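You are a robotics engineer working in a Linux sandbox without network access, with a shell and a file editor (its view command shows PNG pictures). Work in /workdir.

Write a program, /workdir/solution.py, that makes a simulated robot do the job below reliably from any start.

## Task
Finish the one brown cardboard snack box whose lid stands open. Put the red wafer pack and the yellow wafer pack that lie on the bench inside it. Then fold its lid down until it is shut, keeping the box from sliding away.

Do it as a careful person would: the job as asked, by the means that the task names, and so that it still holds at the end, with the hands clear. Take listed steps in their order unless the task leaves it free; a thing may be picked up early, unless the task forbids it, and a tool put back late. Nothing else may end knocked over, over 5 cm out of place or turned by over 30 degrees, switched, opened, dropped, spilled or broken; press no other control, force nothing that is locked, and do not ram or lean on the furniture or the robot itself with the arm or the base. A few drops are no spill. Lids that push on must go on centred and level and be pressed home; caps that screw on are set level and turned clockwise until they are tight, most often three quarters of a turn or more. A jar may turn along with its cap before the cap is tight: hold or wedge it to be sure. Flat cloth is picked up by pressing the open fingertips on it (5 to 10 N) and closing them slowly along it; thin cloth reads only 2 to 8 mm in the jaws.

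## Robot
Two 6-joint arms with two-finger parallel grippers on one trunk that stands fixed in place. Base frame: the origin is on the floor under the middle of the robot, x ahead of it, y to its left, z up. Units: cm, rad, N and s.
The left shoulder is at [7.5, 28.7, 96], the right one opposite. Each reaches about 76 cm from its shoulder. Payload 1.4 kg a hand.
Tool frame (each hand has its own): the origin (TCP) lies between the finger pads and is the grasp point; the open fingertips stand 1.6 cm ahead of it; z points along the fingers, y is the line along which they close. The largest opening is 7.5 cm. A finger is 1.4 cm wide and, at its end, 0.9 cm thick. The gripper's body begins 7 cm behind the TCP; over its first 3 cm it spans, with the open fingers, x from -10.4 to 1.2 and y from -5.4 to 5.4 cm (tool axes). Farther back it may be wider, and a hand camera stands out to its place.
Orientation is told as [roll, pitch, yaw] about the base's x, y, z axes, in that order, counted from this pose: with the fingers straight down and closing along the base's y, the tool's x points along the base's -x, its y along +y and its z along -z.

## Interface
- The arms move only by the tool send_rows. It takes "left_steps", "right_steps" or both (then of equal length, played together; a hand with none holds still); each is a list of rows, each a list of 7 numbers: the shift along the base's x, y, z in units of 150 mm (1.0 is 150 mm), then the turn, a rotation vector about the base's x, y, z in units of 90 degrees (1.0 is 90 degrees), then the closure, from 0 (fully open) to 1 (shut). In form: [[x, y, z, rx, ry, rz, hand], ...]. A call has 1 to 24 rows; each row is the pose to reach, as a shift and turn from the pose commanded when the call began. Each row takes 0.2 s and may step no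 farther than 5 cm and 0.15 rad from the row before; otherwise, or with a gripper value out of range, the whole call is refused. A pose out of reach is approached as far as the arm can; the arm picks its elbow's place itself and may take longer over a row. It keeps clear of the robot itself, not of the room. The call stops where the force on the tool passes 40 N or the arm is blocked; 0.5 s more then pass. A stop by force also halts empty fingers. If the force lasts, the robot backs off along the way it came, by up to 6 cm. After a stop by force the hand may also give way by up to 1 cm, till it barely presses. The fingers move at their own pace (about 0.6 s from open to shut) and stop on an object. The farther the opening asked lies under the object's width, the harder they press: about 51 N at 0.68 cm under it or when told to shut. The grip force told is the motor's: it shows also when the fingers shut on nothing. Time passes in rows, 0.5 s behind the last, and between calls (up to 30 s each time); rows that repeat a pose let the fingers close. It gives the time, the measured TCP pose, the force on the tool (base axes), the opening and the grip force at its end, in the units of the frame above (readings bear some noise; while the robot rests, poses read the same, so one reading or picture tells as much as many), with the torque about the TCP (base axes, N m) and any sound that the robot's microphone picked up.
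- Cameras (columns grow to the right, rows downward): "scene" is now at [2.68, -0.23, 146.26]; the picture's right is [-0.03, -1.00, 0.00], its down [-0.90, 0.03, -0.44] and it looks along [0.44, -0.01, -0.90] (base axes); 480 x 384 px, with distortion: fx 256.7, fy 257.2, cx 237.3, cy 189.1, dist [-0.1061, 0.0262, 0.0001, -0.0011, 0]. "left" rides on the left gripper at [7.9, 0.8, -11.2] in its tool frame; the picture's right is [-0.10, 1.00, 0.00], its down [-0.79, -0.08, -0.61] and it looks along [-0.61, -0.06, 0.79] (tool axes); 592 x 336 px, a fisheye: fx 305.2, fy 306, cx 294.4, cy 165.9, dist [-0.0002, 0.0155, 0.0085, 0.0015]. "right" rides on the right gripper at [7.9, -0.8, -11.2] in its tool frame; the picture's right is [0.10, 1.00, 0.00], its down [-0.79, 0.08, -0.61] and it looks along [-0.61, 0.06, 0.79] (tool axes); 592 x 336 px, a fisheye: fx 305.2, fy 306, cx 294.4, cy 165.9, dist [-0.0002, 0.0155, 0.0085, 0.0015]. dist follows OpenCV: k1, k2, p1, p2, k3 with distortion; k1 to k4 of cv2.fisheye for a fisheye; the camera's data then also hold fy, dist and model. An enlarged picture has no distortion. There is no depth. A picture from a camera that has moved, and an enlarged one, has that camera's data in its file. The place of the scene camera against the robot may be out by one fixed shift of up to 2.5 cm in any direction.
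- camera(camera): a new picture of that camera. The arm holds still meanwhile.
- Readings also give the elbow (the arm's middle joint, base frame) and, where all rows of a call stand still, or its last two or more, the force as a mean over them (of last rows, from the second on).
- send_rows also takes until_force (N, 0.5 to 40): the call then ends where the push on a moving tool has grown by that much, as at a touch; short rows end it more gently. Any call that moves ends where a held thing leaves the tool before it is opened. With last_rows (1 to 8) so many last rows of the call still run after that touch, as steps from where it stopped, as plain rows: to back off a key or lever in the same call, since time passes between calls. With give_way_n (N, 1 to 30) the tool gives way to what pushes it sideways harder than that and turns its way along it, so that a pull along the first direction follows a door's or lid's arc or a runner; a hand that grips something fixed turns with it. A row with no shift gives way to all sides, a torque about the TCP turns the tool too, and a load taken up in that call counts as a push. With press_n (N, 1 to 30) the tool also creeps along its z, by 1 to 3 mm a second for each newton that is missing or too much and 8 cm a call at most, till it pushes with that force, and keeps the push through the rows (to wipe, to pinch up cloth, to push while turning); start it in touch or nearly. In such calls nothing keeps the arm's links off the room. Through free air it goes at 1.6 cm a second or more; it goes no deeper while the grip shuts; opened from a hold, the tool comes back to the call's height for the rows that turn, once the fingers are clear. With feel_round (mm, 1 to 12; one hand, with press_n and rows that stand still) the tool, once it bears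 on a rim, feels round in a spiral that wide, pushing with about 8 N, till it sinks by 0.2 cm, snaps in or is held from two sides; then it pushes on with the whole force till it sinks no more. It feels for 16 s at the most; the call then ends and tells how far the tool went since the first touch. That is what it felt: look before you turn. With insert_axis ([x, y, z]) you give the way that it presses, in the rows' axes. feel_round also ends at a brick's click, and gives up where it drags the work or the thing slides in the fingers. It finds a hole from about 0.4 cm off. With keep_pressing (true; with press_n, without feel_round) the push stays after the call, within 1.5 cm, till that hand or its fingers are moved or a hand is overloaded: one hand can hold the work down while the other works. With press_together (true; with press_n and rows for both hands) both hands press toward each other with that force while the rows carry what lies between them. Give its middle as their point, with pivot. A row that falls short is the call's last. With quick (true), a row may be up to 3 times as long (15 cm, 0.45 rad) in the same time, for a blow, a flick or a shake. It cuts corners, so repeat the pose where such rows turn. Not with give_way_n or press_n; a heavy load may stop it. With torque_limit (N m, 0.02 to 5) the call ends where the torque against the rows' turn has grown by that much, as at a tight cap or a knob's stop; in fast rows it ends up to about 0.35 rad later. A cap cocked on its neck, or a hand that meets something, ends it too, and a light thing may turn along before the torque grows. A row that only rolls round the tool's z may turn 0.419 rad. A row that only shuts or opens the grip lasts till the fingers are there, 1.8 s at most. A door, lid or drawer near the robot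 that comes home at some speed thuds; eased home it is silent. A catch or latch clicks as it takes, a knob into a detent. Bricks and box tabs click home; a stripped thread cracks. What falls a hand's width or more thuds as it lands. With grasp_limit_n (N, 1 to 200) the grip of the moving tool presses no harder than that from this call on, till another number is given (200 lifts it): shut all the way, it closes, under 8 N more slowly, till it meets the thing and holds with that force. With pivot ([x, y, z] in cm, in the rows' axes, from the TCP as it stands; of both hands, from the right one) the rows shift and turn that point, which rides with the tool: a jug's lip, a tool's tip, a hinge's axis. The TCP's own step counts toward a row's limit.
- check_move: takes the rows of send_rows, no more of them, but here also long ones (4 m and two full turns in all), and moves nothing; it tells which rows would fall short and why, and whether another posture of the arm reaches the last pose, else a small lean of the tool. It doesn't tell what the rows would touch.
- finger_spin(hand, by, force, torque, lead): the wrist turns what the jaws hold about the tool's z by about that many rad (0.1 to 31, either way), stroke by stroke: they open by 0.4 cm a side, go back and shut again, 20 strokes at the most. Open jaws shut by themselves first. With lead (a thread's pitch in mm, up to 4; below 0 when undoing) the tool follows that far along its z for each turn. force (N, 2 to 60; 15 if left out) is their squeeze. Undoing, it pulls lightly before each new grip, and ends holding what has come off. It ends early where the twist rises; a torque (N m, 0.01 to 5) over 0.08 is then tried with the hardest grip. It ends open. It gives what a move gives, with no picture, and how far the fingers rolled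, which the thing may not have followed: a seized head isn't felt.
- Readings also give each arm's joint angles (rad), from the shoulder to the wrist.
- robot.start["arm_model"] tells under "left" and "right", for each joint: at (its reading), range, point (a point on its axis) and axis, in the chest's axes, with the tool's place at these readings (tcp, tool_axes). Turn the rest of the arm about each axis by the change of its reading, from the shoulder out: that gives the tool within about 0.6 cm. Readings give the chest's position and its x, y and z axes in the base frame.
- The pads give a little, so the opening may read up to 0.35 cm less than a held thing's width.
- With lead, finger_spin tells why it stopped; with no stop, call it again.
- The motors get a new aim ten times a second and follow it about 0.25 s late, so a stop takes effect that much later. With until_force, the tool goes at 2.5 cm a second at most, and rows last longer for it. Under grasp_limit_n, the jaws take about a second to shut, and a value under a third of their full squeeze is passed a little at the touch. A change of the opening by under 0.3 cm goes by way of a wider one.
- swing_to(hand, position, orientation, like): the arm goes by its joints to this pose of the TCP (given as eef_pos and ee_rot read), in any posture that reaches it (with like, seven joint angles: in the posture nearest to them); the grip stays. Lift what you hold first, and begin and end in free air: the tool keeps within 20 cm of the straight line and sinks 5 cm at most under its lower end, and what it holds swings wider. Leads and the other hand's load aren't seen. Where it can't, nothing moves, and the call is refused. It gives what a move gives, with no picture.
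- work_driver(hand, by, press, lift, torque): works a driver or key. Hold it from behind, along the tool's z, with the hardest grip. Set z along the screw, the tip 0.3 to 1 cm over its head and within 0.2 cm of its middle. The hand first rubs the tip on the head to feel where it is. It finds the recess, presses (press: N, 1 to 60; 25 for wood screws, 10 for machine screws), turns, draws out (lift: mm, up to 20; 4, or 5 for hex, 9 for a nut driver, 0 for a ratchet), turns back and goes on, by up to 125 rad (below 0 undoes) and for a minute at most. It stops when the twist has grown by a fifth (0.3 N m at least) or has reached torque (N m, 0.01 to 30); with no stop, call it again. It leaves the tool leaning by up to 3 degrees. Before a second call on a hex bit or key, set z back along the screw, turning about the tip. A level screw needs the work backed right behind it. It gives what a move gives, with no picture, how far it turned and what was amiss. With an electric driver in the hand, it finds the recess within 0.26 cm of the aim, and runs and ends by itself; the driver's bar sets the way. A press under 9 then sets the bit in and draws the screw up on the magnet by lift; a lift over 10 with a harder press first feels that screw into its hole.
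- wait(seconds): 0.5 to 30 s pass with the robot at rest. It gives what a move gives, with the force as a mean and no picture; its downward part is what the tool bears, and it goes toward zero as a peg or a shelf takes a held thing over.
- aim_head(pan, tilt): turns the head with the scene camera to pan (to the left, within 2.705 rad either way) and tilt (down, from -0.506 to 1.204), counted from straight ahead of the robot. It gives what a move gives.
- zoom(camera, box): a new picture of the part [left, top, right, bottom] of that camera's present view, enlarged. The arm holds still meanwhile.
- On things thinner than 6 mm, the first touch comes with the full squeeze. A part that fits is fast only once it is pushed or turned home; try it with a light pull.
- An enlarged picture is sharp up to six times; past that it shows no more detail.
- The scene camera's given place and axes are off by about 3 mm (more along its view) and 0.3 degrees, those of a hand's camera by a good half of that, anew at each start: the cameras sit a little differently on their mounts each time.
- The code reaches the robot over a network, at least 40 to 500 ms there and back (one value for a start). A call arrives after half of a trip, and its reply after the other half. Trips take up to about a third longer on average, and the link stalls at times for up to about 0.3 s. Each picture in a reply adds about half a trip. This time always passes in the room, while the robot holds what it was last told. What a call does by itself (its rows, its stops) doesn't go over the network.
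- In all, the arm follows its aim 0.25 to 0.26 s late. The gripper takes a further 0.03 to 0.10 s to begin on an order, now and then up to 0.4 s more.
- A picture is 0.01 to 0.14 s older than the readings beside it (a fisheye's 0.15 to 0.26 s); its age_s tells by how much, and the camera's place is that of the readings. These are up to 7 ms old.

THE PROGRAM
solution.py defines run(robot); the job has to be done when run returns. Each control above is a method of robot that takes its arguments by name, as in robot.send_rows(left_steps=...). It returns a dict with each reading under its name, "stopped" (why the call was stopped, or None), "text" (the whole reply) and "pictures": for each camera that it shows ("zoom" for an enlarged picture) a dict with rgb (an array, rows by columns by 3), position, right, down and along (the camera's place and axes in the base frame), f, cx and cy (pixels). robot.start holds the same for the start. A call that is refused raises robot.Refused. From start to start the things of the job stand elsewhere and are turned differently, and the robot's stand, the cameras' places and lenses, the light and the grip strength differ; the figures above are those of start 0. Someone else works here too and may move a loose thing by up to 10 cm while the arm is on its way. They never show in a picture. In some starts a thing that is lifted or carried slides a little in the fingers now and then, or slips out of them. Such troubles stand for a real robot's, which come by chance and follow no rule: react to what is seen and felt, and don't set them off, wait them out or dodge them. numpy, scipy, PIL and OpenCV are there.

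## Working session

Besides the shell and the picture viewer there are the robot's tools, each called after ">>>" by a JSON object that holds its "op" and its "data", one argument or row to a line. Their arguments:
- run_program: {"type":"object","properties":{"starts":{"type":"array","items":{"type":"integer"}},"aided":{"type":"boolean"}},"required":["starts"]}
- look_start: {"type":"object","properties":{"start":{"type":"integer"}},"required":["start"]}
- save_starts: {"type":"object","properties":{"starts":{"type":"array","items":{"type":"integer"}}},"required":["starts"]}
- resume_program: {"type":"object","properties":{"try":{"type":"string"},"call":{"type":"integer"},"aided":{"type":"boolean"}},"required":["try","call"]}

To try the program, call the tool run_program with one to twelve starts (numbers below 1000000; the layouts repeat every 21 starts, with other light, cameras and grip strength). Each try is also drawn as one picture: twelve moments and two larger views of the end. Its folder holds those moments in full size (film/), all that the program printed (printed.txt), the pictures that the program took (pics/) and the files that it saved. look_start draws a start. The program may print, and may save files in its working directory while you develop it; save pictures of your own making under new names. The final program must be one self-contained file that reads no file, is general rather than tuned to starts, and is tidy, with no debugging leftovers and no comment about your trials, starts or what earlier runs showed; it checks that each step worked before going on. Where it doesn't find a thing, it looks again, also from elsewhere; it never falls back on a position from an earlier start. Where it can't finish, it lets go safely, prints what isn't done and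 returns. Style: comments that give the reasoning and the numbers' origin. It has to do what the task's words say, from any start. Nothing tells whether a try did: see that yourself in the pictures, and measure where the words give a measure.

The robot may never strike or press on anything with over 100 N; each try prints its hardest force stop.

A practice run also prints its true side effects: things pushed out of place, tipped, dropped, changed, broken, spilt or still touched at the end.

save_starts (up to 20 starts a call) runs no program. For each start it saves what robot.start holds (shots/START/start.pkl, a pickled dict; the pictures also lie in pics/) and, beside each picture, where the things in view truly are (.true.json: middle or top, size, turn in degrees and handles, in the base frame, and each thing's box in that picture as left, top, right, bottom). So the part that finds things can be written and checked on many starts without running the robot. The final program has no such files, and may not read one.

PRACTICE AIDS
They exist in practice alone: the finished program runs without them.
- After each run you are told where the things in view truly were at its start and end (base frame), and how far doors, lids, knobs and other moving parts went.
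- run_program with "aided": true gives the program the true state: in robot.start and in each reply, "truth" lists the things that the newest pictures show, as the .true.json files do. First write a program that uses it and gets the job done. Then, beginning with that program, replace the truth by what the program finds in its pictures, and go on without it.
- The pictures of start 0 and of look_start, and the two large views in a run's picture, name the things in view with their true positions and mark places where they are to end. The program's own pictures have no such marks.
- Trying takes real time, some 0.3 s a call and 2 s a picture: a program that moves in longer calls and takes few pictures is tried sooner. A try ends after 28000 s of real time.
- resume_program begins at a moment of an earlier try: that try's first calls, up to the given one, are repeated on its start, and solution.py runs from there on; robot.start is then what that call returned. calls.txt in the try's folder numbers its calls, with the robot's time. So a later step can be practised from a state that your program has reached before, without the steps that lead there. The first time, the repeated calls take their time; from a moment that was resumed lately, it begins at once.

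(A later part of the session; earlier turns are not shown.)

View /workdir/pics/m0.png

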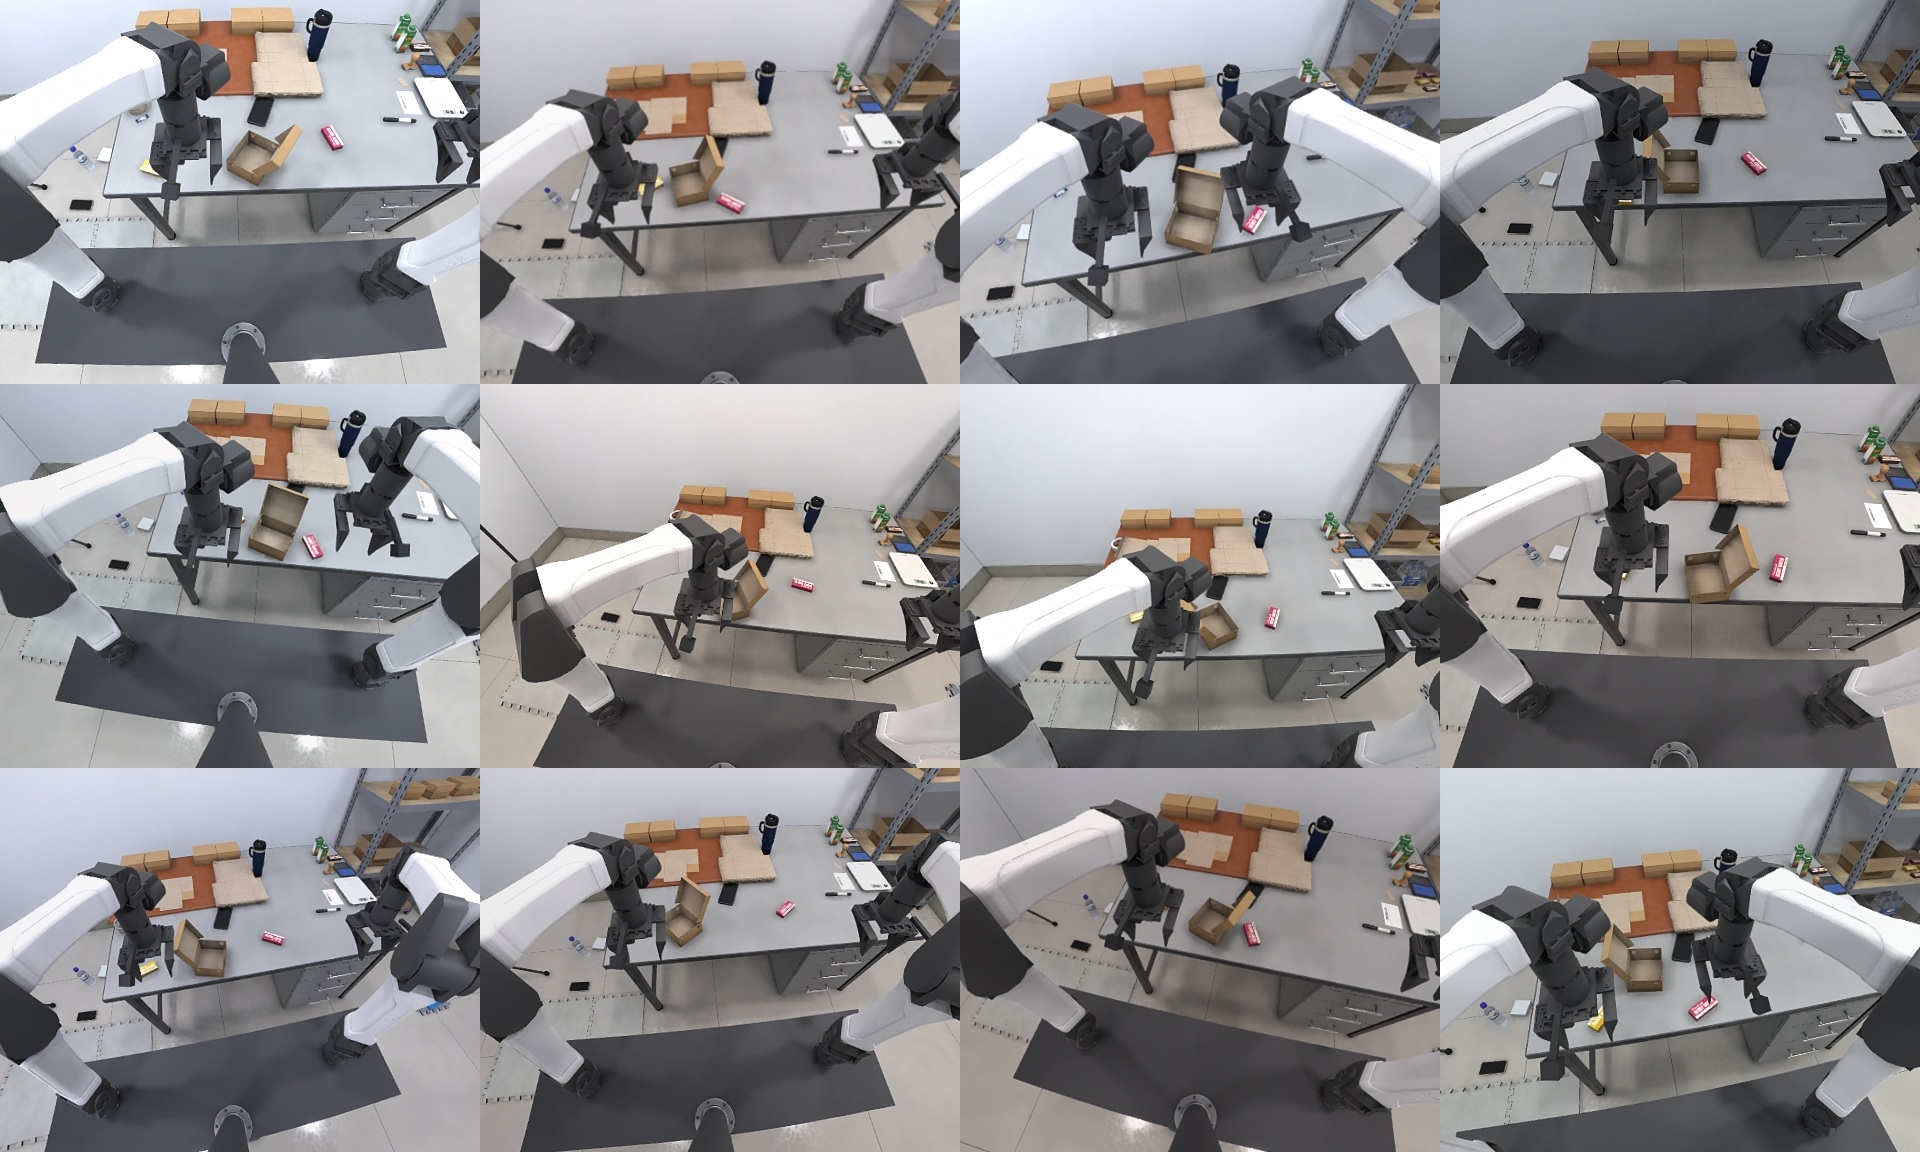

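View /workdir/pics/m1.png

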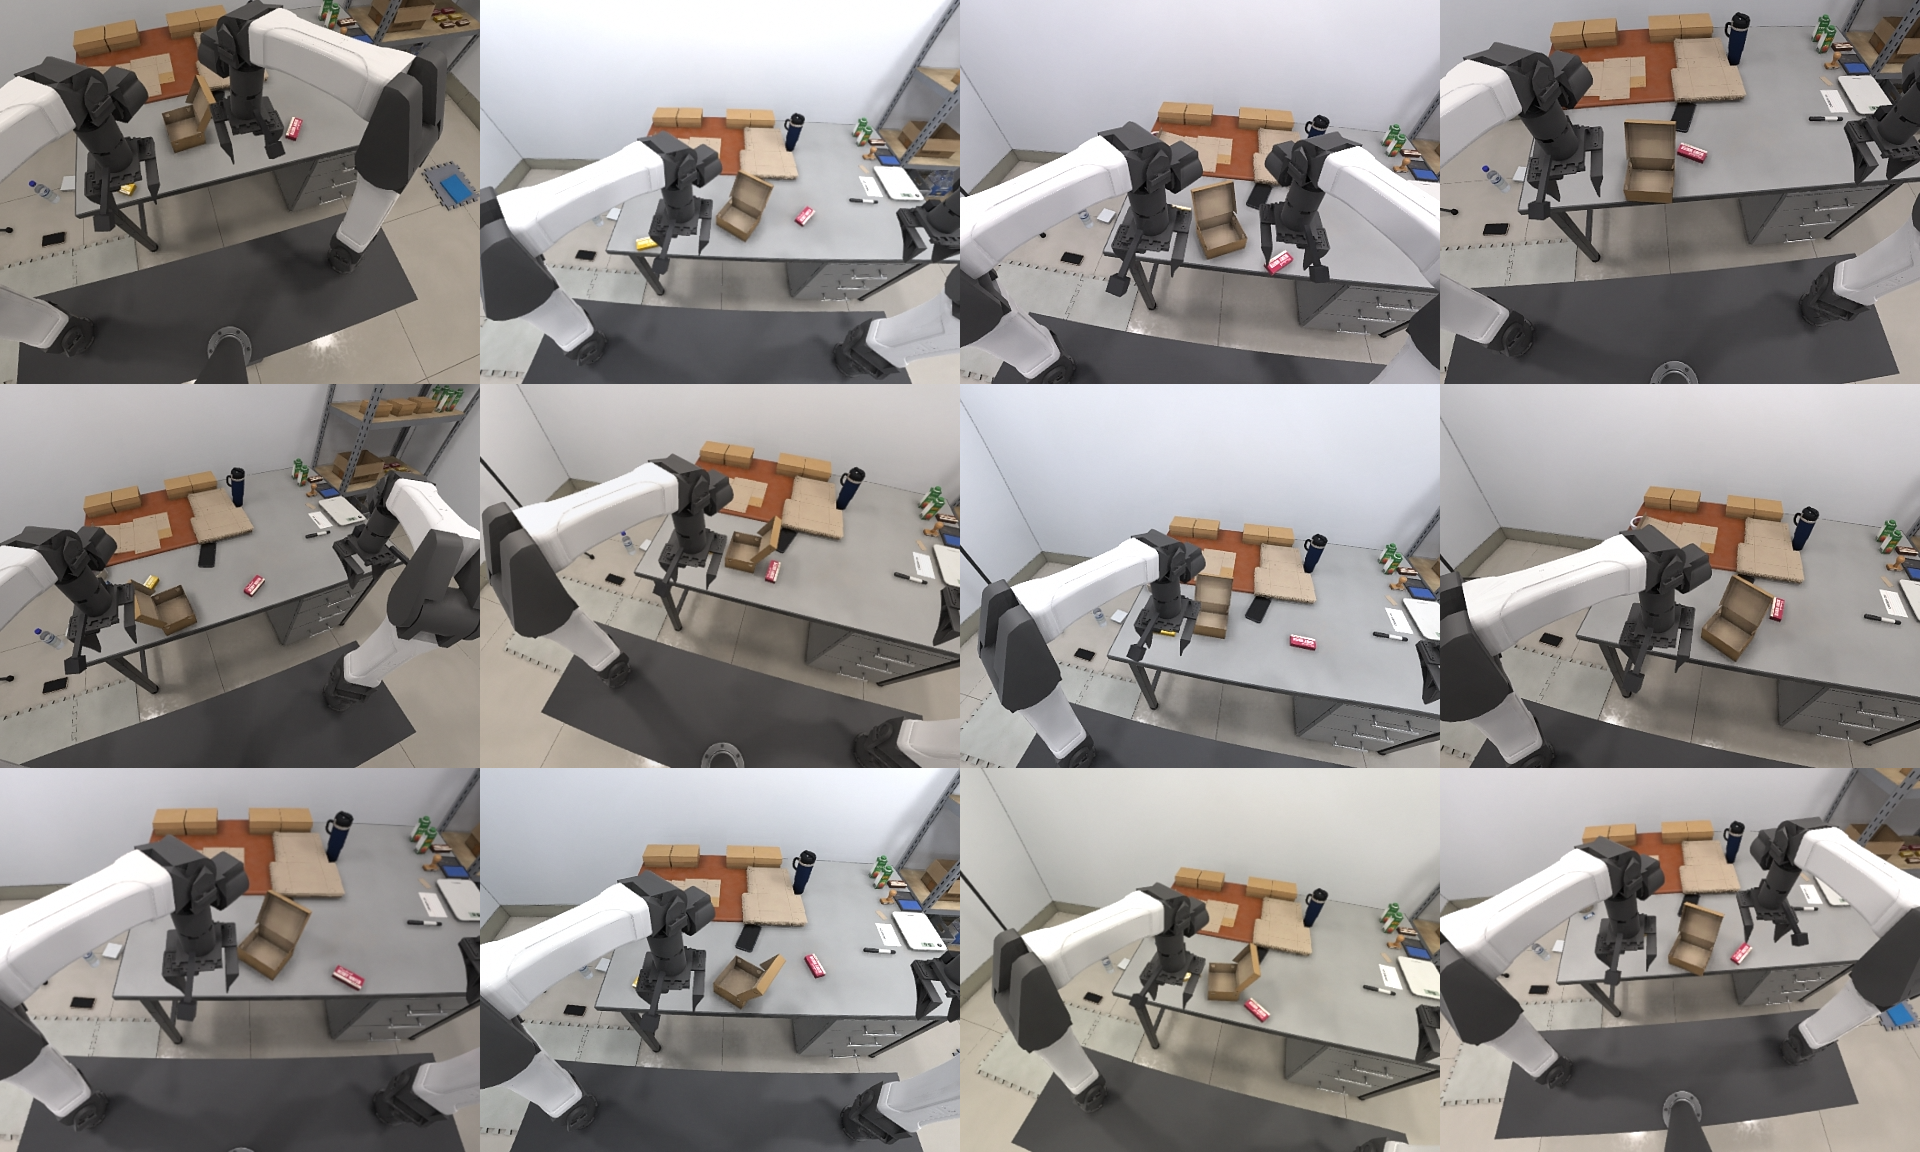

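```bash
cd /workdir; cat > solution.py <<'E'
import numpy as np, pickle, os, time
from scipy.spatial.transform import Rotation as Rot
R0=np.diag([-1.,1,-1])
def show(r): print(r['text']); print('stopped',r['stopped'], 'pics',list(r.get('pictures',{}).keys()), [k for k in r.keys()]); print(r.get('truth')); print('---')
def run(robot):
    print(os.getcwd(), os.listdir('.'), dir(robot))
    show(robot.start)
    r=robot.swing_to(hand='left',position=[22,45,100],orientation=[0,0,0]); show(r)
    r=robot.aim_head(pan=0,tilt=0.95); show(r)
    r=robot.camera(camera='scene'); show(r)
    r=robot.zoom(camera='scene',box=[200,140,320,236]); show(r)
    print({k:v for k,v in r['pictures']['zoom'].items() if k!='rgb'}, r['pictures']['zoom']['rgb'].shape)
    r=robot.zoom(camera='scene',box=[120,100,360,292]); show(r)
    r=robot.swing_to(hand='left',position=[45,2,95],orientation=[0,0,-0.9]); show(r)
    r=robot.camera(camera='left'); show(r)
    r=robot.zoom(camera='left',box=[150,60,450,260]); show(r)
    print({k:v for k,v in r['pictures']['zoom'].items() if k!='rgb'}, r['pictures']['zoom']['rgb'].shape)
    r=robot.send_rows(left_steps=[[0,0,-0.1,0,0,0,0],[0,0,-0.2,0,0,0,0],[0,0,-0.3,0,0,0,1],[0,0,-0.3,0,0,0,1]]); show(r)
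    r=robot.check_move(left_steps=[[3,0,-0.1,0,0,0,0]]); show(r)
    r=robot.wait(seconds=1); show(r)
    r=robot.camera(camera='left'); show(r)
E
```

```text
(no output)
```

>>> {"op": "run_program", "data": {
  "starts": [0],
  "aided": true
}}

```text
start 0: the program crashed; ended at 5 s after 6 calls; force stops 0; side effects: none; picture: runs/004_start0/film.png
truly, at the start (base frame, cm): wafer pack middle [56.5, -34.4, 72.0], turned 17.0 degrees; snack box top [47.5, -5.5, 71.1], turned 147.0 degrees; wafer pack middle [45.5, 26.8, 72.0], turned -109.0 degrees; lid middle [42.9, -12.5, 83.8], turned to 117.4 degrees (shut 0.0, open 115.0); snack box middle [47.5, -5.5, 74.2], turned 147.0 degrees
truly, at the end (base frame, cm): wafer pack middle [56.5, -34.4, 72.0], turned 17.0 degrees; snack box top [47.5, -5.5, 71.1], turned 147.0 degrees; wafer pack middle [45.5, 26.8, 72.0], turned -109.0 degrees; lid middle [42.9, -12.5, 83.8], turned to 117.4 degrees (shut 0.0, open 115.0)
truly, parts that move: lid turns from 0 (shut) to 115 (open) degrees: 117.4 at the start, 117.4 to 117.4 on the way, 117.4 at the end
tre': [42.9, -12.5, 83.8], 'handles': [[42.5, -13.1, 89.2]], 'moves': 'turns', 'axis': [0.83, -0.55, 0.0], 'pivot': [44.3, -10.3, 77.5], 'now': 117.4, 'shut_open': [0.0, 115.0]}]
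---
3.95 times; it has an f, cx and cy of its own
stopped None pics ['zoom'] ['stopped', 'text', '3.95 times; it has an f, cx and cy of its own', 'truth', 'pictures']
[{'name': 'wafer pack', 'centre': [56.5, -34.4, 72.0], 'size': [9.2, 4.0, 2.0], 'yaw': 17.0, 'tilt': 0, 'foot_top_z': [71.0, 73.0]}, {'name': 'snack box', 'top': [47.5, -5.5, 71.1], 'size': [12.9, 11.0], 'yaw': 147.0}, {'name': 'wafer pack', 'centre': [45.5, 26.8, 72.0], 'size': [9.2, 4.0, 2.0], 'yaw': -109.0, 'tilt': 0, 'foot_top_z': [71.0, 73.0]}, {'name': 'lid', 'centre': [42.9, -12.5, 83.8], 'handles': [[42.5, -13.1, 89.2]], 'moves': 'turns', 'axis': [0.83, -0.55, 0.0], 'pivot': [44.3, -10.3, 77.5], 'now': 117.4, 'shut_open': [0.0, 115.0]}]
---
{'position': array([  4.14,   0.  , 147.62]), 'right': array([ 6.e-04, -1.e+00,  0.e+00]), 'down': array([-8.122e-01, -5.000e-04, -5.834e-01]), 'along': array([ 5.834e-01,  3.000e-04, -8.122e-01]), 'f': 1013.0, 'cx': 148.0, 'cy': 196.4, 'age_s': 0.022} (384, 480, 3)
1.92 times; it has an f, cx and cy of its own
stopped None pics ['zoom'] ['stopped', 'text', '1.92 times; it has an f, cx and cy of its own', 'truth', 'pictures']
[{'name': 'wafer pack', 'centre': [56.5, -34.4, 72.0], 'size': [9.2, 4.0, 2.0], 'yaw': 17.0, 'tilt': 0, 'foot_top_z': [71.0, 73.0]}, {'name': 'snack box', 'top': [47.5, -5.5, 71.1], 'size': [12.9, 11.0], 'yaw': 147.0}, {'name': 'wafer pack', 'centre': [45.5, 26.8, 72.0], 'size': [9.2, 4.0, 2.0], 'yaw': -109.0, 'tilt': 0, 'foot_top_z': [71.0, 73.0]}, {'name': 'lid', 'centre': [42.9, -12.5, 83.8], 'handles': [[42.5, -13.1, 89.2]], 'moves': 'turns', 'axis': [0.83, -0.55, 0.0], 'pivot': [44.3, -10.3, 77.5], 'now': 117.4, 'shut_open': [0.0, 115.0]}]
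---
Traceback (most recent call last):
  File "solution.py", line 14, in run
    r=robot.swing_to(hand='left',position=[45,2,95],orientation=[0,0,-0.9]); show(r)
Refused: it found no way there; nothing moved
```

```bash
cd /workdir; ls -R runs/004_start0; cut -c1-400 runs/004_start0/printed.txt | head -120; cat runs/004_start0/calls.txt
```

```text
runs/004_start0:
calls.txt
film
film.png
pics
printed.txt
solution.py

runs/004_start0/film:
00_0s.png
01_0s.png
02_0s.png
03_3s.png
04_3s.png
05_3s.png
06_3s.png
07_3s.png
08_3s.png
09_5s.png
10_5s.png
11_5s.png

runs/004_start0/pics:
000_left.json
000_left.png
000_right.json
000_right.png
000_scene.json
000_scene.png
003_scene.json
003_scene.png
004_zoom.json
004_zoom.png
005_zoom.json
005_zoom.png
/workdir/runs/004_start0 ['.link', 'solution.py', 'printed.txt', 'pics'] ['Refused', '__class__', '__delattr__', '__dict__', '__dir__', '__doc__', '__eq__', '__firstlineno__', '__format__', '__ge__', '__getattr__', '__getattribute__', '__getstate__', '__gt__', '__hash__', '__init__', '__init_subclass__', '__le__', '__lt__', '__module__', '__ne__', '__new__', '__reduce__', '__reduce_ex__', '__repr_
time: 0.0
left_eef_pos: [26.02, 8.5, 100.49]
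left_ee_rot: [0.0, -0.007, -0.005]
left_ft_force: [-0.8, 0.3, -0.1]
left_ft_torque: [0.01, -0.02, -0.02]
left_width: 7.52
left_finger_force: 0.1
left_joint angles: [0.724, 0.202, 0.0, 1.501, 1.431, 1.576, 0.721]
left_elbow: [11.75, 24.97, 121.91]
right_eef_pos: [24.61, -48.33, 100.18]
right_ee_rot: [-0.012, 0.0, 0.002]
right_ft_force: [-0.2, 0.6, -0.8]
right_ft_torque: [-0.03, 0.02, 0.02]
right_width: 7.5
right_finger_force: 0.1
right_joint angles: [-0.667, 0.08, 0.0, 1.656, 1.398, 1.581, -0.668]
right_elbow: [9.32, -32.5, 122.42]
chest position: [0.01, -0.0, 96.0]
chest axes: [[1.0, -0.0002, 0.0], [0.0002, 1.0, 0.0], [0.0, 0.0, 1.0]]
head pan, tilt: [-0.031, 1.117]
stopped None pics ['scene', 'right', 'left'] ['stopped', 'text', 'time', 'left_eef_pos', 'left_ee_rot', 'left_ft_force', 'left_ft_torque', 'left_width', 'left_finger_force', 'left_joint angles', 'left_elbow', 'right_eef_pos', 'right_ee_rot', 'right_ft_force', 'right_ft_torque', 'right_width', 'right_finger_force', 'right_joint angles', 'right_elbow', 'chest position', 'chest axes', 'head pan, tilt
[{'name': 'wafer pack', 'centre': [56.5, -34.4, 72.0], 'size': [9.2, 4.0, 2.0], 'yaw': 17.0, 'tilt': 0, 'foot_top_z': [71.0, 73.0]}, {'name': 'snack box', 'top': [47.5, -5.5, 71.1], 'size': [12.9, 11.0], 'yaw': 147.0}, {'name': 'wafer pack', 'centre': [45.5, 26.8, 72.0], 'size': [9.2, 4.0, 2.0], 'yaw': -109.0, 'tilt': 0, 'foot_top_z': [71.0, 73.0]}, {'name': 'lid', 'centre': [42.9, -12.5, 83.8], '
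---
time: 1.8
left_eef_pos: [22.16, 45.24, 100.01]
left_ee_rot: [0.012, 0.004, 0.0]
left_ft_force: [3.2, 1.2, 1.5]
left_ft_torque: [0.08, 0.05, 0.08]
left_width: 7.52
left_finger_force: 0.1
left_joint angles: [-0.63, -0.065, 0.0, 1.808, 1.393, 1.583, -0.628]
left_elbow: [6.03, 30.15, 122.32]
right_eef_pos: [24.63, -48.33, 100.18]
right_ee_rot: [-0.012, 0.0, 0.003]
right_ft_force: [-0.5, -0.4, -0.3]
right_ft_torque: [-0.02, 0.05, 0.01]
right_width: 7.5
right_finger_force: 0.0
right_joint angles: [-0.667, 0.079, 0.0, 1.656, 1.398, 1.581, -0.668]
right_elbow: [9.32, -32.5, 122.42]
chest position: [0.01, -0.0, 96.0]
chest axes: [[1.0, 0.0001, 0.0], [-0.0001, 1.0, 0.0], [0.0, 0.0, 1.0]]
head pan, tilt: [-0.031, 1.117]
stopped None pics [] ['stopped', 'text', 'time', 'left_eef_pos', 'left_ee_rot', 'left_ft_force', 'left_ft_torque', 'left_width', 'left_finger_force', 'left_joint angles', 'left_elbow', 'right_eef_pos', 'right_ee_rot', 'right_ft_force', 'right_ft_torque', 'right_width', 'right_finger_force', 'right_joint angles', 'right_elbow', 'chest position', 'chest axes', 'head pan, tilt', 'truth', 'pictures']
[{'name': 'wafer pack', 'centre': [56.5, -34.4, 72.0], 'size': [9.2, 4.0, 2.0], 'yaw': 17.0, 'tilt': 0, 'foot_top_z': [71.0, 73.0]}, {'name': 'snack box', 'top': [47.5, -5.5, 71.1], 'size': [12.9, 11.0], 'yaw': 147.0}, {'name': 'wafer pack', 'centre': [45.5, 26.8, 72.0], 'size': [9.2, 4.0, 2.0], 'yaw': -109.0, 'tilt': 0, 'foot_top_z': [71.0, 73.0]}, {'name': 'lid', 'centre': [42.9, -12.5, 83.8], '
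---
time: 3.1
left_eef_pos: [22.13, 45.22, 99.98]
left_ee_rot: [0.012, 0.005, 0.0]
left_ft_force: [2.2, 1.6, 0.3]
left_ft_torque: [0.07, -0.01, 0.01]
left_width: 7.52
left_finger_force: 0.0
left_joint angles: [-0.63, -0.065, 0.0, 1.81, 1.393, 1.583, -0.628]
left_elbow: [6.03, 30.15, 122.32]
right_eef_pos: [24.63, -48.33, 100.18]
right_ee_rot: [-0.012, 0.0, 0.003]
right_ft_force: [0.9, -0.4, 0.6]
right_ft_torque: [-0.02, -0.02, 0.01]
right_width: 7.5
right_finger_force: 0.0
right_joint angles: [-0.665, 0.079, 0.0, 1.656, 1.398, 1.581, -0.668]
right_elbow: [9.32, -32.5, 122.42]
chest position: [0.01, -0.0, 96.0]
chest axes: [[1.0, 0.0, 0.0], [0.0, 1.0, 0.0], [0.0, 0.0, 1.0]]
head pan, tilt: [0.0, 0.948]
stopped None pics [] ['stopped', 'text', 'time', 'left_eef_pos', 'left_ee_rot', 'left_ft_force', 'left_ft_torque', 'left_width', 'left_finger_force', 'left_joint angles', 'left_elbow', 'right_eef_pos', 'right_ee_rot', 'right_ft_force', 'right_ft_torque', 'right_width', 'right_finger_force', 'right_joint angles', 'right_elbow', 'chest position', 'chest axes', 'head pan, tilt', 'truth', 'pictures']
[{'name': 'wafer pack', 'centre': [56.5, -34.4, 72.0], 'size': [9.2, 4.0, 2.0], 'yaw': 17.0, 'tilt': 0, 'foot_top_z': [71.0, 73.0]}, {'name': 'snack box', 'top': [47.5, -5.5, 71.1], 'size': [12.9, 11.0], 'yaw': 147.0}, {'name': 'wafer pack', 'centre': [45.5, 26.8, 72.0], 'size': [9.2, 4.0, 2.0], 'yaw': -109.0, 'tilt': 0, 'foot_top_z': [71.0, 73.0]}, {'name': 'lid', 'centre': [42.9, -12.5, 83.8], '
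---
taken
stopped None pics ['scene'] ['stopped', 'text', 'taken', 'truth', 'pictures']
[{'name': 'wafer pack', 'centre': [56.5, -34.4, 72.0], 'size': [9.2, 4.0, 2.0], 'yaw': 17.0, 'tilt': 0, 'foot_top_z': [71.0, 73.0]}, {'name': 'snack box', 'top': [47.5, -5.5, 71.1], 'size': [12.9, 11.0], 'yaw': 147.0}, {'name': 'wafer pack', 'centre': [45.5, 26.8, 72.0], 'size': [9.2, 4.0, 2.0], 'yaw': -109.0, 'tilt': 0, 'foot_top_z': [71.0, 73.0]}, {'name': 'lid', 'centre': [42.9, -12.5, 83.8], '
---
3.95 times; it has an f, cx and cy of its own
stopped None pics ['zoom'] ['stopped', 'text', '3.95 times; it has an f, cx and cy of its own', 'truth', 'pictures']
[{'name': 'wafer pack', 'centre': [56.5, -34.4, 72.0], 'size': [9.2, 4.0, 2.0], 'yaw': 17.0, 'tilt': 0, 'foot_top_z': [71.0, 73.0]}, {'name': 'snack box', 'top': [47.5, -5.5, 71.1], 'size': [12.9, 11.0], 'yaw': 147.0}, {'name': 'wafer pack', 'centre': [45.5, 26.8, 72.0], 'size': [9.2, 4.0, 2.0], 'yaw': -109.0, 'tilt': 0, 'foot_top_z': [71.0, 73.0]}, {'name': 'lid', 'centre': [42.9, -12.5, 83.8], '
---
{'position': array([  4.14,   0.  , 147.62]), 'right': array([ 6.e-04, -1.e+00,  0.e+00]), 'down': array([-8.122e-01, -5.000e-04, -5.834e-01]), 'along': array([ 5.834e-01,  3.000e-04, -8.122e-01]), 'f': 1013.0, 'cx': 148.0, 'cy': 196.4, 'age_s': 0.022} (384, 480, 3)
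1.92 times; it has an f, cx and cy of its own
stopped None pics ['zoom'] ['stopped', 'text', '1.92 times; it has an f, cx and cy of its own', 'truth', 'pictures']
[{'name': 'wafer pack', 'centre': [56.5, -34.4, 72.0], 'size': [9.2, 4.0, 2.0], 'yaw': 17.0, 'tilt': 0, 'foot_top_z': [71.0, 73.0]}, {'name': 'snack box', 'top': [47.5, -5.5, 71.1], 'size': [12.9, 11.0], 'yaw': 147.0}, {'name': 'wafer pack', 'centre': [45.5, 26.8, 72.0], 'size': [9.2, 4.0, 2.0], 'yaw': -109.0, 'tilt': 0, 'foot_top_z': [71.0, 73.0]}, {'name': 'lid', 'centre': [42.9, -12.5, 83.8], '
---
Traceback (most recent call last):
  File "solution.py", line 14, in run
    r=robot.swing_to(hand='left',position=[45,2,95],orientation=[0,0,-0.9]); show(r)
Refused: it found no way there; nothing moved
1 1.8 s swing_to
2 3.1 s aim_head
3 3.4 s camera
4 3.7 s zoom
5 4.1 s zoom
```

View /workdir/runs/004_start0/film.png

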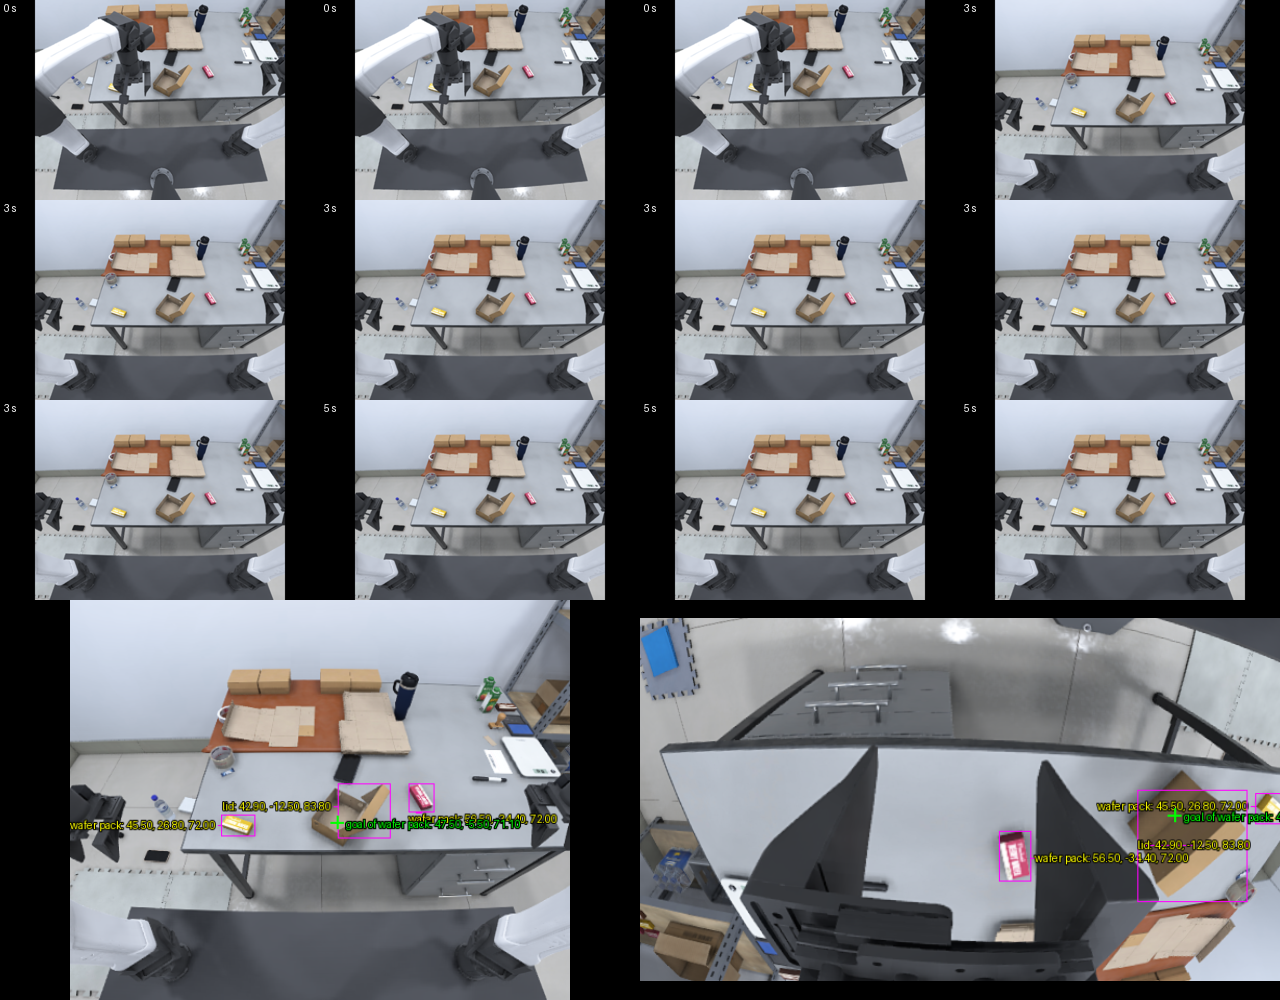

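```bash
cd /workdir; python3 - <<'E'
from PIL import Image
W=Image.new('RGB',(1920,768))
for i,n in enumerate(['004','005']):
    W.paste(Image.open(f'runs/004_start0/pics/{n}_zoom.png').resize((960,768),Image.LANCZOS),(960*i,0))
W.save('pics/a.png')
E
```

```text
(no output)
```

View /workdir/pics/a.png

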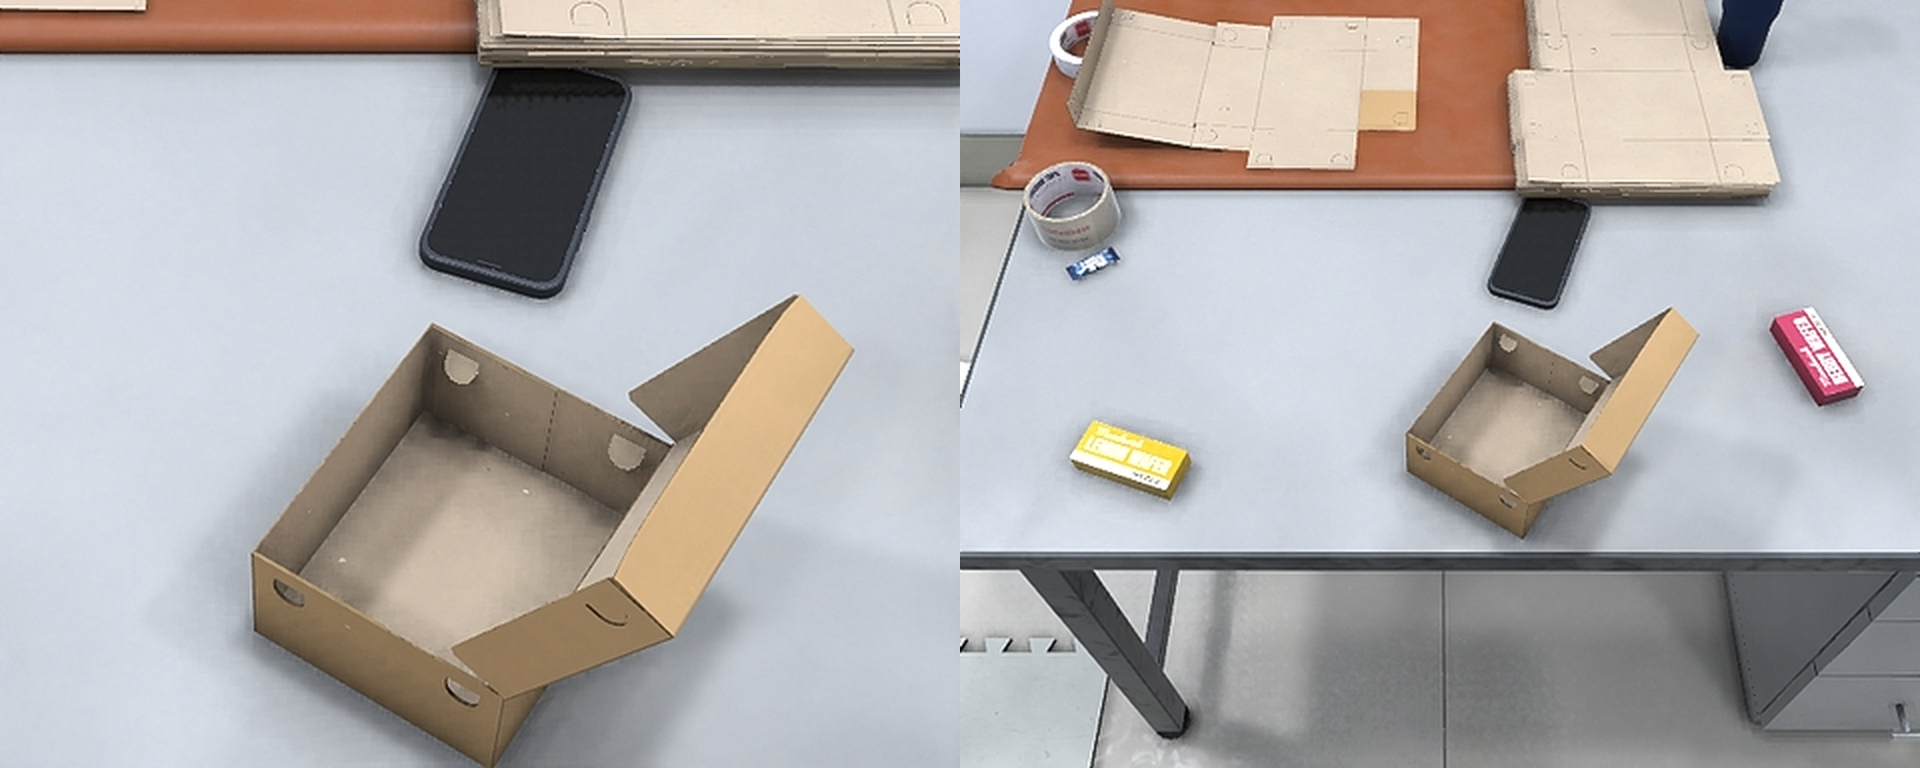

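```bash
mkdir -p /workdir/dev; cd /workdir/dev; cat > kin.py <<'E'
import numpy as np, cv2
from scipy.spatial.transform import Rotation as Rot
R_DOWN = np.diag([-1.0, 1.0, -1.0])
Z = np.array([0.0, 0.0, 1.0])
def unit(v):
    v=np.asarray(v,float); return v/np.linalg.norm(v,axis=-1,keepdims=True)
def rot(v): return Rot.from_rotvec(v).as_matrix()
def rotvec(R): return Rot.from_matrix(R).as_rotvec()
def rpy_to_R(rpy): return Rot.from_euler('xyz',rpy).as_matrix()@R_DOWN
def R_to_rpy(R): return Rot.from_matrix(R@R_DOWN).as_euler('xyz')
class Kin:
    def __init__(s,start,side):
        m=start['arm_model'][side]; use=[0,1,3,4,5,6]
        C=np.array(start['chest axes']).T; o=np.array(start['chest position'])
        s.at=np.array(m['at'])[use]; s.range=np.array(m['range'])[use]
        s.P=np.array(m['point'])[use]@C.T+o; s.A=unit(np.array(m['axis'])[use]@C.T)
        s.tcp=C@m['tcp']+o; s.R=Rot.from_matrix(C@np.array(m['tool_axes']).T).as_matrix()
    def fk(s,q):
        p,R=s.tcp.copy(),s.R.copy()
        for i in range(5,-1,-1):
            Q=rot(s.A[i]*(q[i]-s.at[i])); p=s.P[i]+Q@(p-s.P[i]); R=Q@R
        return p,R
E
python3 - <<'E'
import pickle,numpy as np
np.set_printoptions(precision=3,suppress=True)
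from kin import *
for st in (0,1,11):
  d=pickle.load(open(f'../shots/{st}/start.pkl','rb'))
  for side in('left','right'):
    k=Kin(d,side)
    p,R=k.fk(k.at); print(side,p,d[side+'_eef_pos'],R_to_rpy(R),d[side+'_ee_rot'])
    # zero pose
    q=np.array([0,0,np.pi/2,np.pi/2,np.pi/2,0.])
    P=[];A=[]
    for j in range(6):
        p,a=k.P[j].copy(),k.A[j].copy()
        for i in range(j-1,-1,-1):
            Q=rot(k.A[i]*(q[i]-k.at[i])); p=k.P[i]+Q@(p-k.P[i]); a=Q@a
        print('  ',p,a)
    print('  ',k.fk(q)[0],R_to_rpy(k.fk(q)[1]))
E
```

```text
left [ 26.012   8.485 100.49 ] [26.02, 8.5, 100.49] [-0.    -0.007 -0.005] [0.0, -0.007, -0.005]
   [ 6.016 29.999 91.91 ] [ 0.  0. -1.]
   [ 8.021 29.998 96.   ] [0. 1. 0.]
   [  8.014  29.996 122.402] [0. 1. 0.]
   [ 32.518  29.987 128.398] [0. 1. 0.]
   [ 36.466  29.994 120.996] [ 1. -0.  0.]
   [ 32.515  29.996 117.468] [-0.  0.  1.]
   [ 28.112  29.988 104.369] [-0. -0. -0.]
right [ 24.63  -48.325 100.17 ] [24.61, -48.33, 100.18] [-0.012  0.001  0.002] [-0.012, 0.0, 0.002]
   [  6.004 -30.001  91.91 ] [0. 0. 1.]
   [  7.998 -29.999  96.   ] [0. 1. 0.]
   [  8.005 -30.002 122.404] [0. 1. 0.]
   [ 32.506 -30.004 128.401] [0. 1. 0.]
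   [ 36.456 -30.001 121.002] [-1.  0.  0.]
   [ 32.508 -30.007 117.47 ] [-0. -0. -1.]
   [ 28.105 -30.005 104.367] [-0.  0. -0.]
left [ 28.983  16.674 100.46 ] [28.99, 16.67, 100.46] [ 0.004 -0.005 -0.002] [0.003, -0.005, -0.002]
   [ 5.996 30.009 91.9  ] [ 0.  0. -1.]
   [ 7.991 30.007 95.99 ] [0. 1. 0.]
   [  7.996  30.001 122.394] [ 0.  1. -0.]
   [ 32.496  30.007 128.393] [ 0.  1. -0.]
   [ 36.448  30.008 120.99 ] [ 1. -0.  0.]
   [ 32.497  30.004 117.463] [0. 0. 1.]
   [ 28.097  30.007 104.366] [-0.  0. -0.]
right [ 28.051 -43.846 100.21 ] [28.07, -43.84, 100.22] [-0.014 -0.001 -0.003] [-0.014, -0.002, -0.003]
   [  5.984 -29.991  91.9  ] [0. 0. 1.]
   [  7.983 -29.985  95.99 ] [0. 1. 0.]
   [  7.988 -29.985 122.394] [ 0.  1. -0.]
   [ 32.487 -29.989 128.39 ] [ 0.  1. -0.]
   [ 36.439 -29.994 120.99 ] [-1.  0.  0.]
   [ 32.486 -29.996 117.459] [-0.  0. -1.]
   [ 28.089 -29.997 104.354] [ 0.  0. -0.]
left [ 24.482  11.825 103.24 ] [24.49, 11.83, 103.25] [-0.006  0.004 -0.005] [-0.007, 0.004, -0.005]
   [ 6.016 29.979 91.91 ] [ 0.  0. -1.]
   [ 8.017 29.976 96.   ] [0. 1. 0.]
   [  8.022  29.973 122.396] [ 0.  1. -0.]
   [ 32.517  29.977 128.397] [ 0.  1. -0.]
   [ 36.47   29.975 120.994] [ 1. -0. -0.]
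   [ 32.52   29.974 117.467] [0. 0. 1.]
   [ 28.114  29.976 104.368] [-0.  0. -0.]
right [ 29.897 -15.626 100.79 ] [29.9, -15.6, 100.78] [ 0.006 -0.02   0.   ] [0.007, -0.019, 0.0]
   [  6.004 -30.021  91.91 ] [0. 0. 1.]
   [  8.003 -30.021  96.   ] [0. 1. 0.]
   [  8.001 -30.019 122.395] [0. 1. 0.]
   [ 32.503 -30.021 128.401] [0. 1. 0.]
   [ 36.449 -30.026 120.999] [-1.  0.  0.]
   [ 32.508 -30.025 117.469] [-0.  0. -1.]
   [ 28.1   -30.029 104.372] [ 0.  0. -0.]
```

```bash
cd /workdir/dev; cat > kin.py <<'E'
import numpy as np, cv2
from scipy.spatial.transform import Rotation as Rot
R_DOWN = np.diag([-1.0, 1.0, -1.0])
Z = np.array([0.0, 0.0, 1.0])
def unit(v):
    v=np.asarray(v,float); return v/np.linalg.norm(v,axis=-1,keepdims=True)
def rot(v): return Rot.from_rotvec(v).as_matrix()
def rotvec(R): return Rot.from_matrix(R).as_rotvec()
def rpy_to_R(rpy): return Rot.from_euler('xyz',rpy).as_matrix()@R_DOWN
def R_to_rpy(R): return Rot.from_matrix(R@R_DOWN).as_euler('xyz')
LO=np.array([-2.583,-1.536,0.035,-1.536,0.035,-2.059]); HI=np.array([3.019,2.059,3.054,1.536,3.107,2.059])
def ik(side,p,R):
    """p (N,3), R (N,3,3) -> q (N,6), slack in cm of stretch"""
    sg=1.0 if side=='left' else -1.0
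    W=p-16.63*R[...,2]-4.4*R[...,0]-np.array([6.0,30*sg,96.0])
    az=np.arctan2(W[...,1],W[...,0]); r=np.hypot(W[...,0],W[...,1])-2.0
    e=np.stack([np.cos(az),np.sin(az),0*az],-1); n=np.stack([-np.sin(az),np.cos(az),0*az],-1)
    z=R[...,2]; ze=(z*e).sum(-1); zn=(z*n).sum(-1)
    phi=np.arctan2(-ze,-z[...,2])
    side_a=np.arcsin(np.clip(zn,-1,1))
    a=np.cos(phi)[...,None]*e-np.sin(phi)[...,None]*Z
    x0=-a; y0=np.cross(z,x0)
    roll=np.arctan2((R[...,0]*y0).sum(-1),(R[...,0]*x0).sum(-1))
    u=r+7.4*np.sin(phi); v=W[...,2]+7.4*np.cos(phi)
    L1,L2=26.4,np.hypot(24.5,6.0); d=np.hypot(u,v)
    bend=np.arccos(np.clip((d*d-L1*L1-L2*L2)/(2*L1*L2),-1,1))
    q2=np.arctan2(u,v)-np.arctan2(L2*np.sin(bend),L1+L2*np.cos(bend))
    q3=bend+np.arctan2(6.0,24.5)
    q=np.stack([-sg*az,q2,q3,phi-q2-q3+np.pi,np.pi/2+sg*side_a,-sg*roll],-1)
    return q,L1+L2-d
def fk(side,q):
    sg=1.0 if side=='left' else -1.0
    P=np.array([[6,30*sg,96],[8,30*sg,96],[8,30*sg,122.4],[32.5,30*sg,128.4],[32.5,30*sg,121],[32.5,30*sg,121]],float)
    A=np.array([[0,0,-sg],[0,1,0],[0,1,0],[0,1,0],[sg,0,0],[0,0,sg]],float)
    q0=np.array([0,0,np.pi/2,np.pi/2,np.pi/2,0])
    p,R=np.array([28.1,30*sg,104.37]),R_DOWN
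    for i in range(5,-1,-1):
        Q=rot(A[i]*(q[i]-q0[i])); p=P[i]+Q@(p-P[i]); R=Q@R
    return p,R
def project(pic,P):
    P=np.asarray(P,float)-pic['position']
    x,y,z=P@pic['right'],P@pic['down'],P@pic['along']
    m=pic.get('model')
    if m=='fisheye':
        r=np.hypot(x,y)+1e-9; t=np.arctan2(r,z); k=pic['dist']; t2=t*t
        s=t*(1+t2*(k[0]+t2*(k[1]+t2*(k[2]+t2*k[3]))))/r; x,y=x*s,y*s
    else:
        x,y=x/z,y/z
        if m=='radial':
            k1,k2,p1,p2,k3=pic['dist']; r2=x*x+y*y; s=1+r2*(k1+r2*(k2+r2*k3))
            x,y=x*s+2*p1*x*y+p2*(r2+2*x*x),y*s+p1*(r2+2*y*y)+2*p2*x*y
    return np.stack([pic['cx']+pic['f']*x,pic['cy']+pic.get('fy',pic['f'])*y],-1)
E
cat > mv.py <<'E'
from kin import *
class Bot:
    def __init__(s,robot): s.robot=robot; s.r=robot.start; s.grip={'left':0,'right':0}
    def pose(s,h): return np.array(s.r[h+'_eef_pos']),rpy_to_R(s.r[h+'_ee_rot'])
    def move(s,h,p,R,grip=None,step=3.0,hold=1,**kw):
        if grip is not None: s.grip[h]=grip
        while True:
            p0,R0=s.pose(h); d=np.asarray(p)-p0; w=rotvec(R@R0.T)
            n=int(max(1,np.ceil(np.linalg.norm(d)/step),np.ceil(np.linalg.norm(w)/0.14)))
            m=min(n,24-hold)
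            rows=[[*(d*k/n/15),*(w*k/n/(np.pi/2)),s.grip[h]] for k in range(1,m+1)]
            rows+=[rows[-1]]*hold
            s.r=s.robot.send_rows(**{h+'_steps':[[float(v) for v in r] for r in rows]},**kw)
            if m==n or s.r['stopped']: break
        p1,R1=s.pose(h)
        print(h,'t',s.r['time'],'to',np.round(p,2),'err',np.round(p1-p,2),np.round(np.degrees(rotvec(R1@R.T)),1),'F',s.r[h+'_ft_force'],'w',s.r[h+'_width'],s.r['stopped'])
        return s.r
    def zoom_at(s,cam,pic,P,half):
        u=project(pic,P); H,W=pic['rgb'].shape[:2]
        hw=half; hh=half*H/W
        u[0]=np.clip(u[0],hw,W-hw); u[1]=np.clip(u[1],hh,H-hh)
        return s.robot.zoom(camera=cam,box=[int(u[0]-hw),int(u[1]-hh),int(u[0]+hw),int(u[1]+hh)])['pictures']['zoom']
E
python3 - <<'E'
import numpy as np
np.set_printoptions(precision=3,suppress=True)
from kin import *
rng=np.random.default_rng(0)
for side in('left','right'):
    for i in range(4):
        q=np.array([0,.5,1.5,.7,1.57,0])+rng.uniform(-.7,.7,6)
        p,R=fk(side,q); print(ik(side,p,R)[0]-q)
# views
cam=np.array([4,0,147.])
for name,p,rpy in [('a',[33,5,112],[0,0,0]),('b',[35,5,112],[0,-0.9,0]),('c',[35,0,112],[-0.9,0,1.57]),('d',[35,0,112],[0.9,0,-1.57]),('e',[45,0,112],[0.9,0,-1.57])]:
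    print(name,ik('left',np.array(p,float),rpy_to_R(rpy)),rpy_to_R(rpy).T@unit(np.array(p)-cam))
# search for poses where view dir is along tool axes
for ax,nm in (([0,1,0],'+y'),([0,-1,0],'-y'),([1,0,0],'+x'),([-1,0,0],'-x'),([0,0,-1],'-z'),([0,0,1],'+z')):
    N=200000
    p=rng.uniform([22,-10,100],[55,40,125],(N,3)); R=Rot.random(N,random_state=1).as_matrix()
    q,sl=ik('left',p,R); ok=(sl>2)&np.all((q>LO+.1)&(q<HI-.1),1)
    v=np.einsum('nij,ni->nj',R,unit(p-8*R[:,:,2]-cam))@np.array(ax)
    d=np.linalg.norm(p-8*R[:,:,2]-cam,axis=1)
    sc=np.where(ok&(d>38),v-0.02*np.abs(q[:,3])-0.02*np.abs(q[:,4]-1.57),-1); i=sc.argmax(); print(nm,p[i].round(1).tolist(),R_to_rpy(R[i]).round(2).tolist(),q[i],v[i],d[i])
E
```

```text
[-0. -0.  0. -0.  0.  0.]
[0. 0. 0. 0. 0. 0.]
[ 0. -0. -0.  0.  0. -0.]
[ 0.  0. -0.  0.  0. -0.]
[-0. -0.  0.  0.  0. -0.]
[ 0. -0.  0. -0.  0.  0.]
[ 0.  0. -0. -0.  0. -0.]
[ 0.  0. -0.  0.  0.  0.]
a (array([0.672, 0.761, 0.24 , 2.14 , 1.571, 0.672]), np.float64(-3.6644637245760734)) [-0.634  0.109  0.765]
b (array([0.928, 0.05 , 1.382, 1.063, 2.249, 0.693]), np.float64(8.18303041600435)) [0.173 0.106 0.979]
c (array([ 1.013, -0.016,  1.583,  0.986,  2.297,  2.353]), np.float64(11.197428197499185)) [-0.001  0.174  0.985]
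d (array([ 1.136,  0.328,  1.165,  1.161,  2.361, -0.641]), np.float64(5.413165558824062)) [-0.001 -0.174  0.985]
e (array([ 0.924,  0.525,  0.905,  1.063,  2.247, -0.881]), np.float64(2.8215232028661603)) [-0.001 -0.036  0.999]
+y [27.4, 15.2, 113.4] [-1.75, -0.53, 1.17] [ 0.403 -1.201  2.755 -0.138  1.483  1.052] 0.9973274351417958 42.84486249596126
-y [22.7, -3.1, 109.4] [1.59, 0.32, -2.78] [ 1.219 -0.435  2.76  -0.774  1.577 -1.889] 0.9956483414666157 41.20822693052785
+x [31.8, 17.1, 124.0] [2.05, -0.68, -2.48] [ 0.551 -0.936  2.485 -0.343  1.53  -0.821] 0.9957519252554431 39.86328432827644
-x [44.0, 1.6, 119.1] [-1.45, 0.53, 0.18] [ 0.277  0.269  1.577 -0.006  0.408  1.858] 0.9969674889466439 48.4394437826462
-z [22.8, 11.1, 120.2] [1.99, -0.66, 2.91] [ 0.185 -0.748  2.717 -1.389  0.393  0.089] 0.66999882325372 39.388746154214815
+z [54.6, 36.0, 101.1] [-0.95, -0.1, 2.11] [-0.057  0.122  1.94   0.204  2.012  1.792] 0.9997502831115237 69.21635960128039
```

```bash
cd /workdir; cat > solution.py <<'E'
import sys; sys.path.insert(0,'/workdir/dev')
from mv import *
import pickle
def run(robot):
    b=Bot(robot); out=[]
    robot.aim_head(pan=0.15,tilt=0.95)
    for p,rpy in [([27.4,15.2,113.4],[-1.75,-0.53,1.17]),([31.8,17.1,124.0],[2.05,-0.68,-2.48]),([44.0,1.6,119.1],[-1.45,0.53,0.18]),([33,5,105],[0,-0.2,0])]:
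        try: b.r=robot.swing_to(hand='left',position=p,orientation=rpy)
        except robot.Refused as e: print(e); continue
        pic=robot.camera(camera='scene')['pictures']['scene']
        for g in (0,0.47,1):
            b.grip['left']=g
            b.r=robot.send_rows(left_steps=[[0,0,0,0,0,0,g]]*3)
            P,R=b.pose('left')
            z=b.zoom_at('scene',pic,P-9*R[:,2],100)
            print(p,P,b.r['left_width'])
            out.append((P,R,z))
            if g==0: out.append((P,R,robot.camera(camera='left')['pictures']['left']))
    pickle.dump(out,open('hand.pkl','wb'))
E
```

```text
(no output)
```

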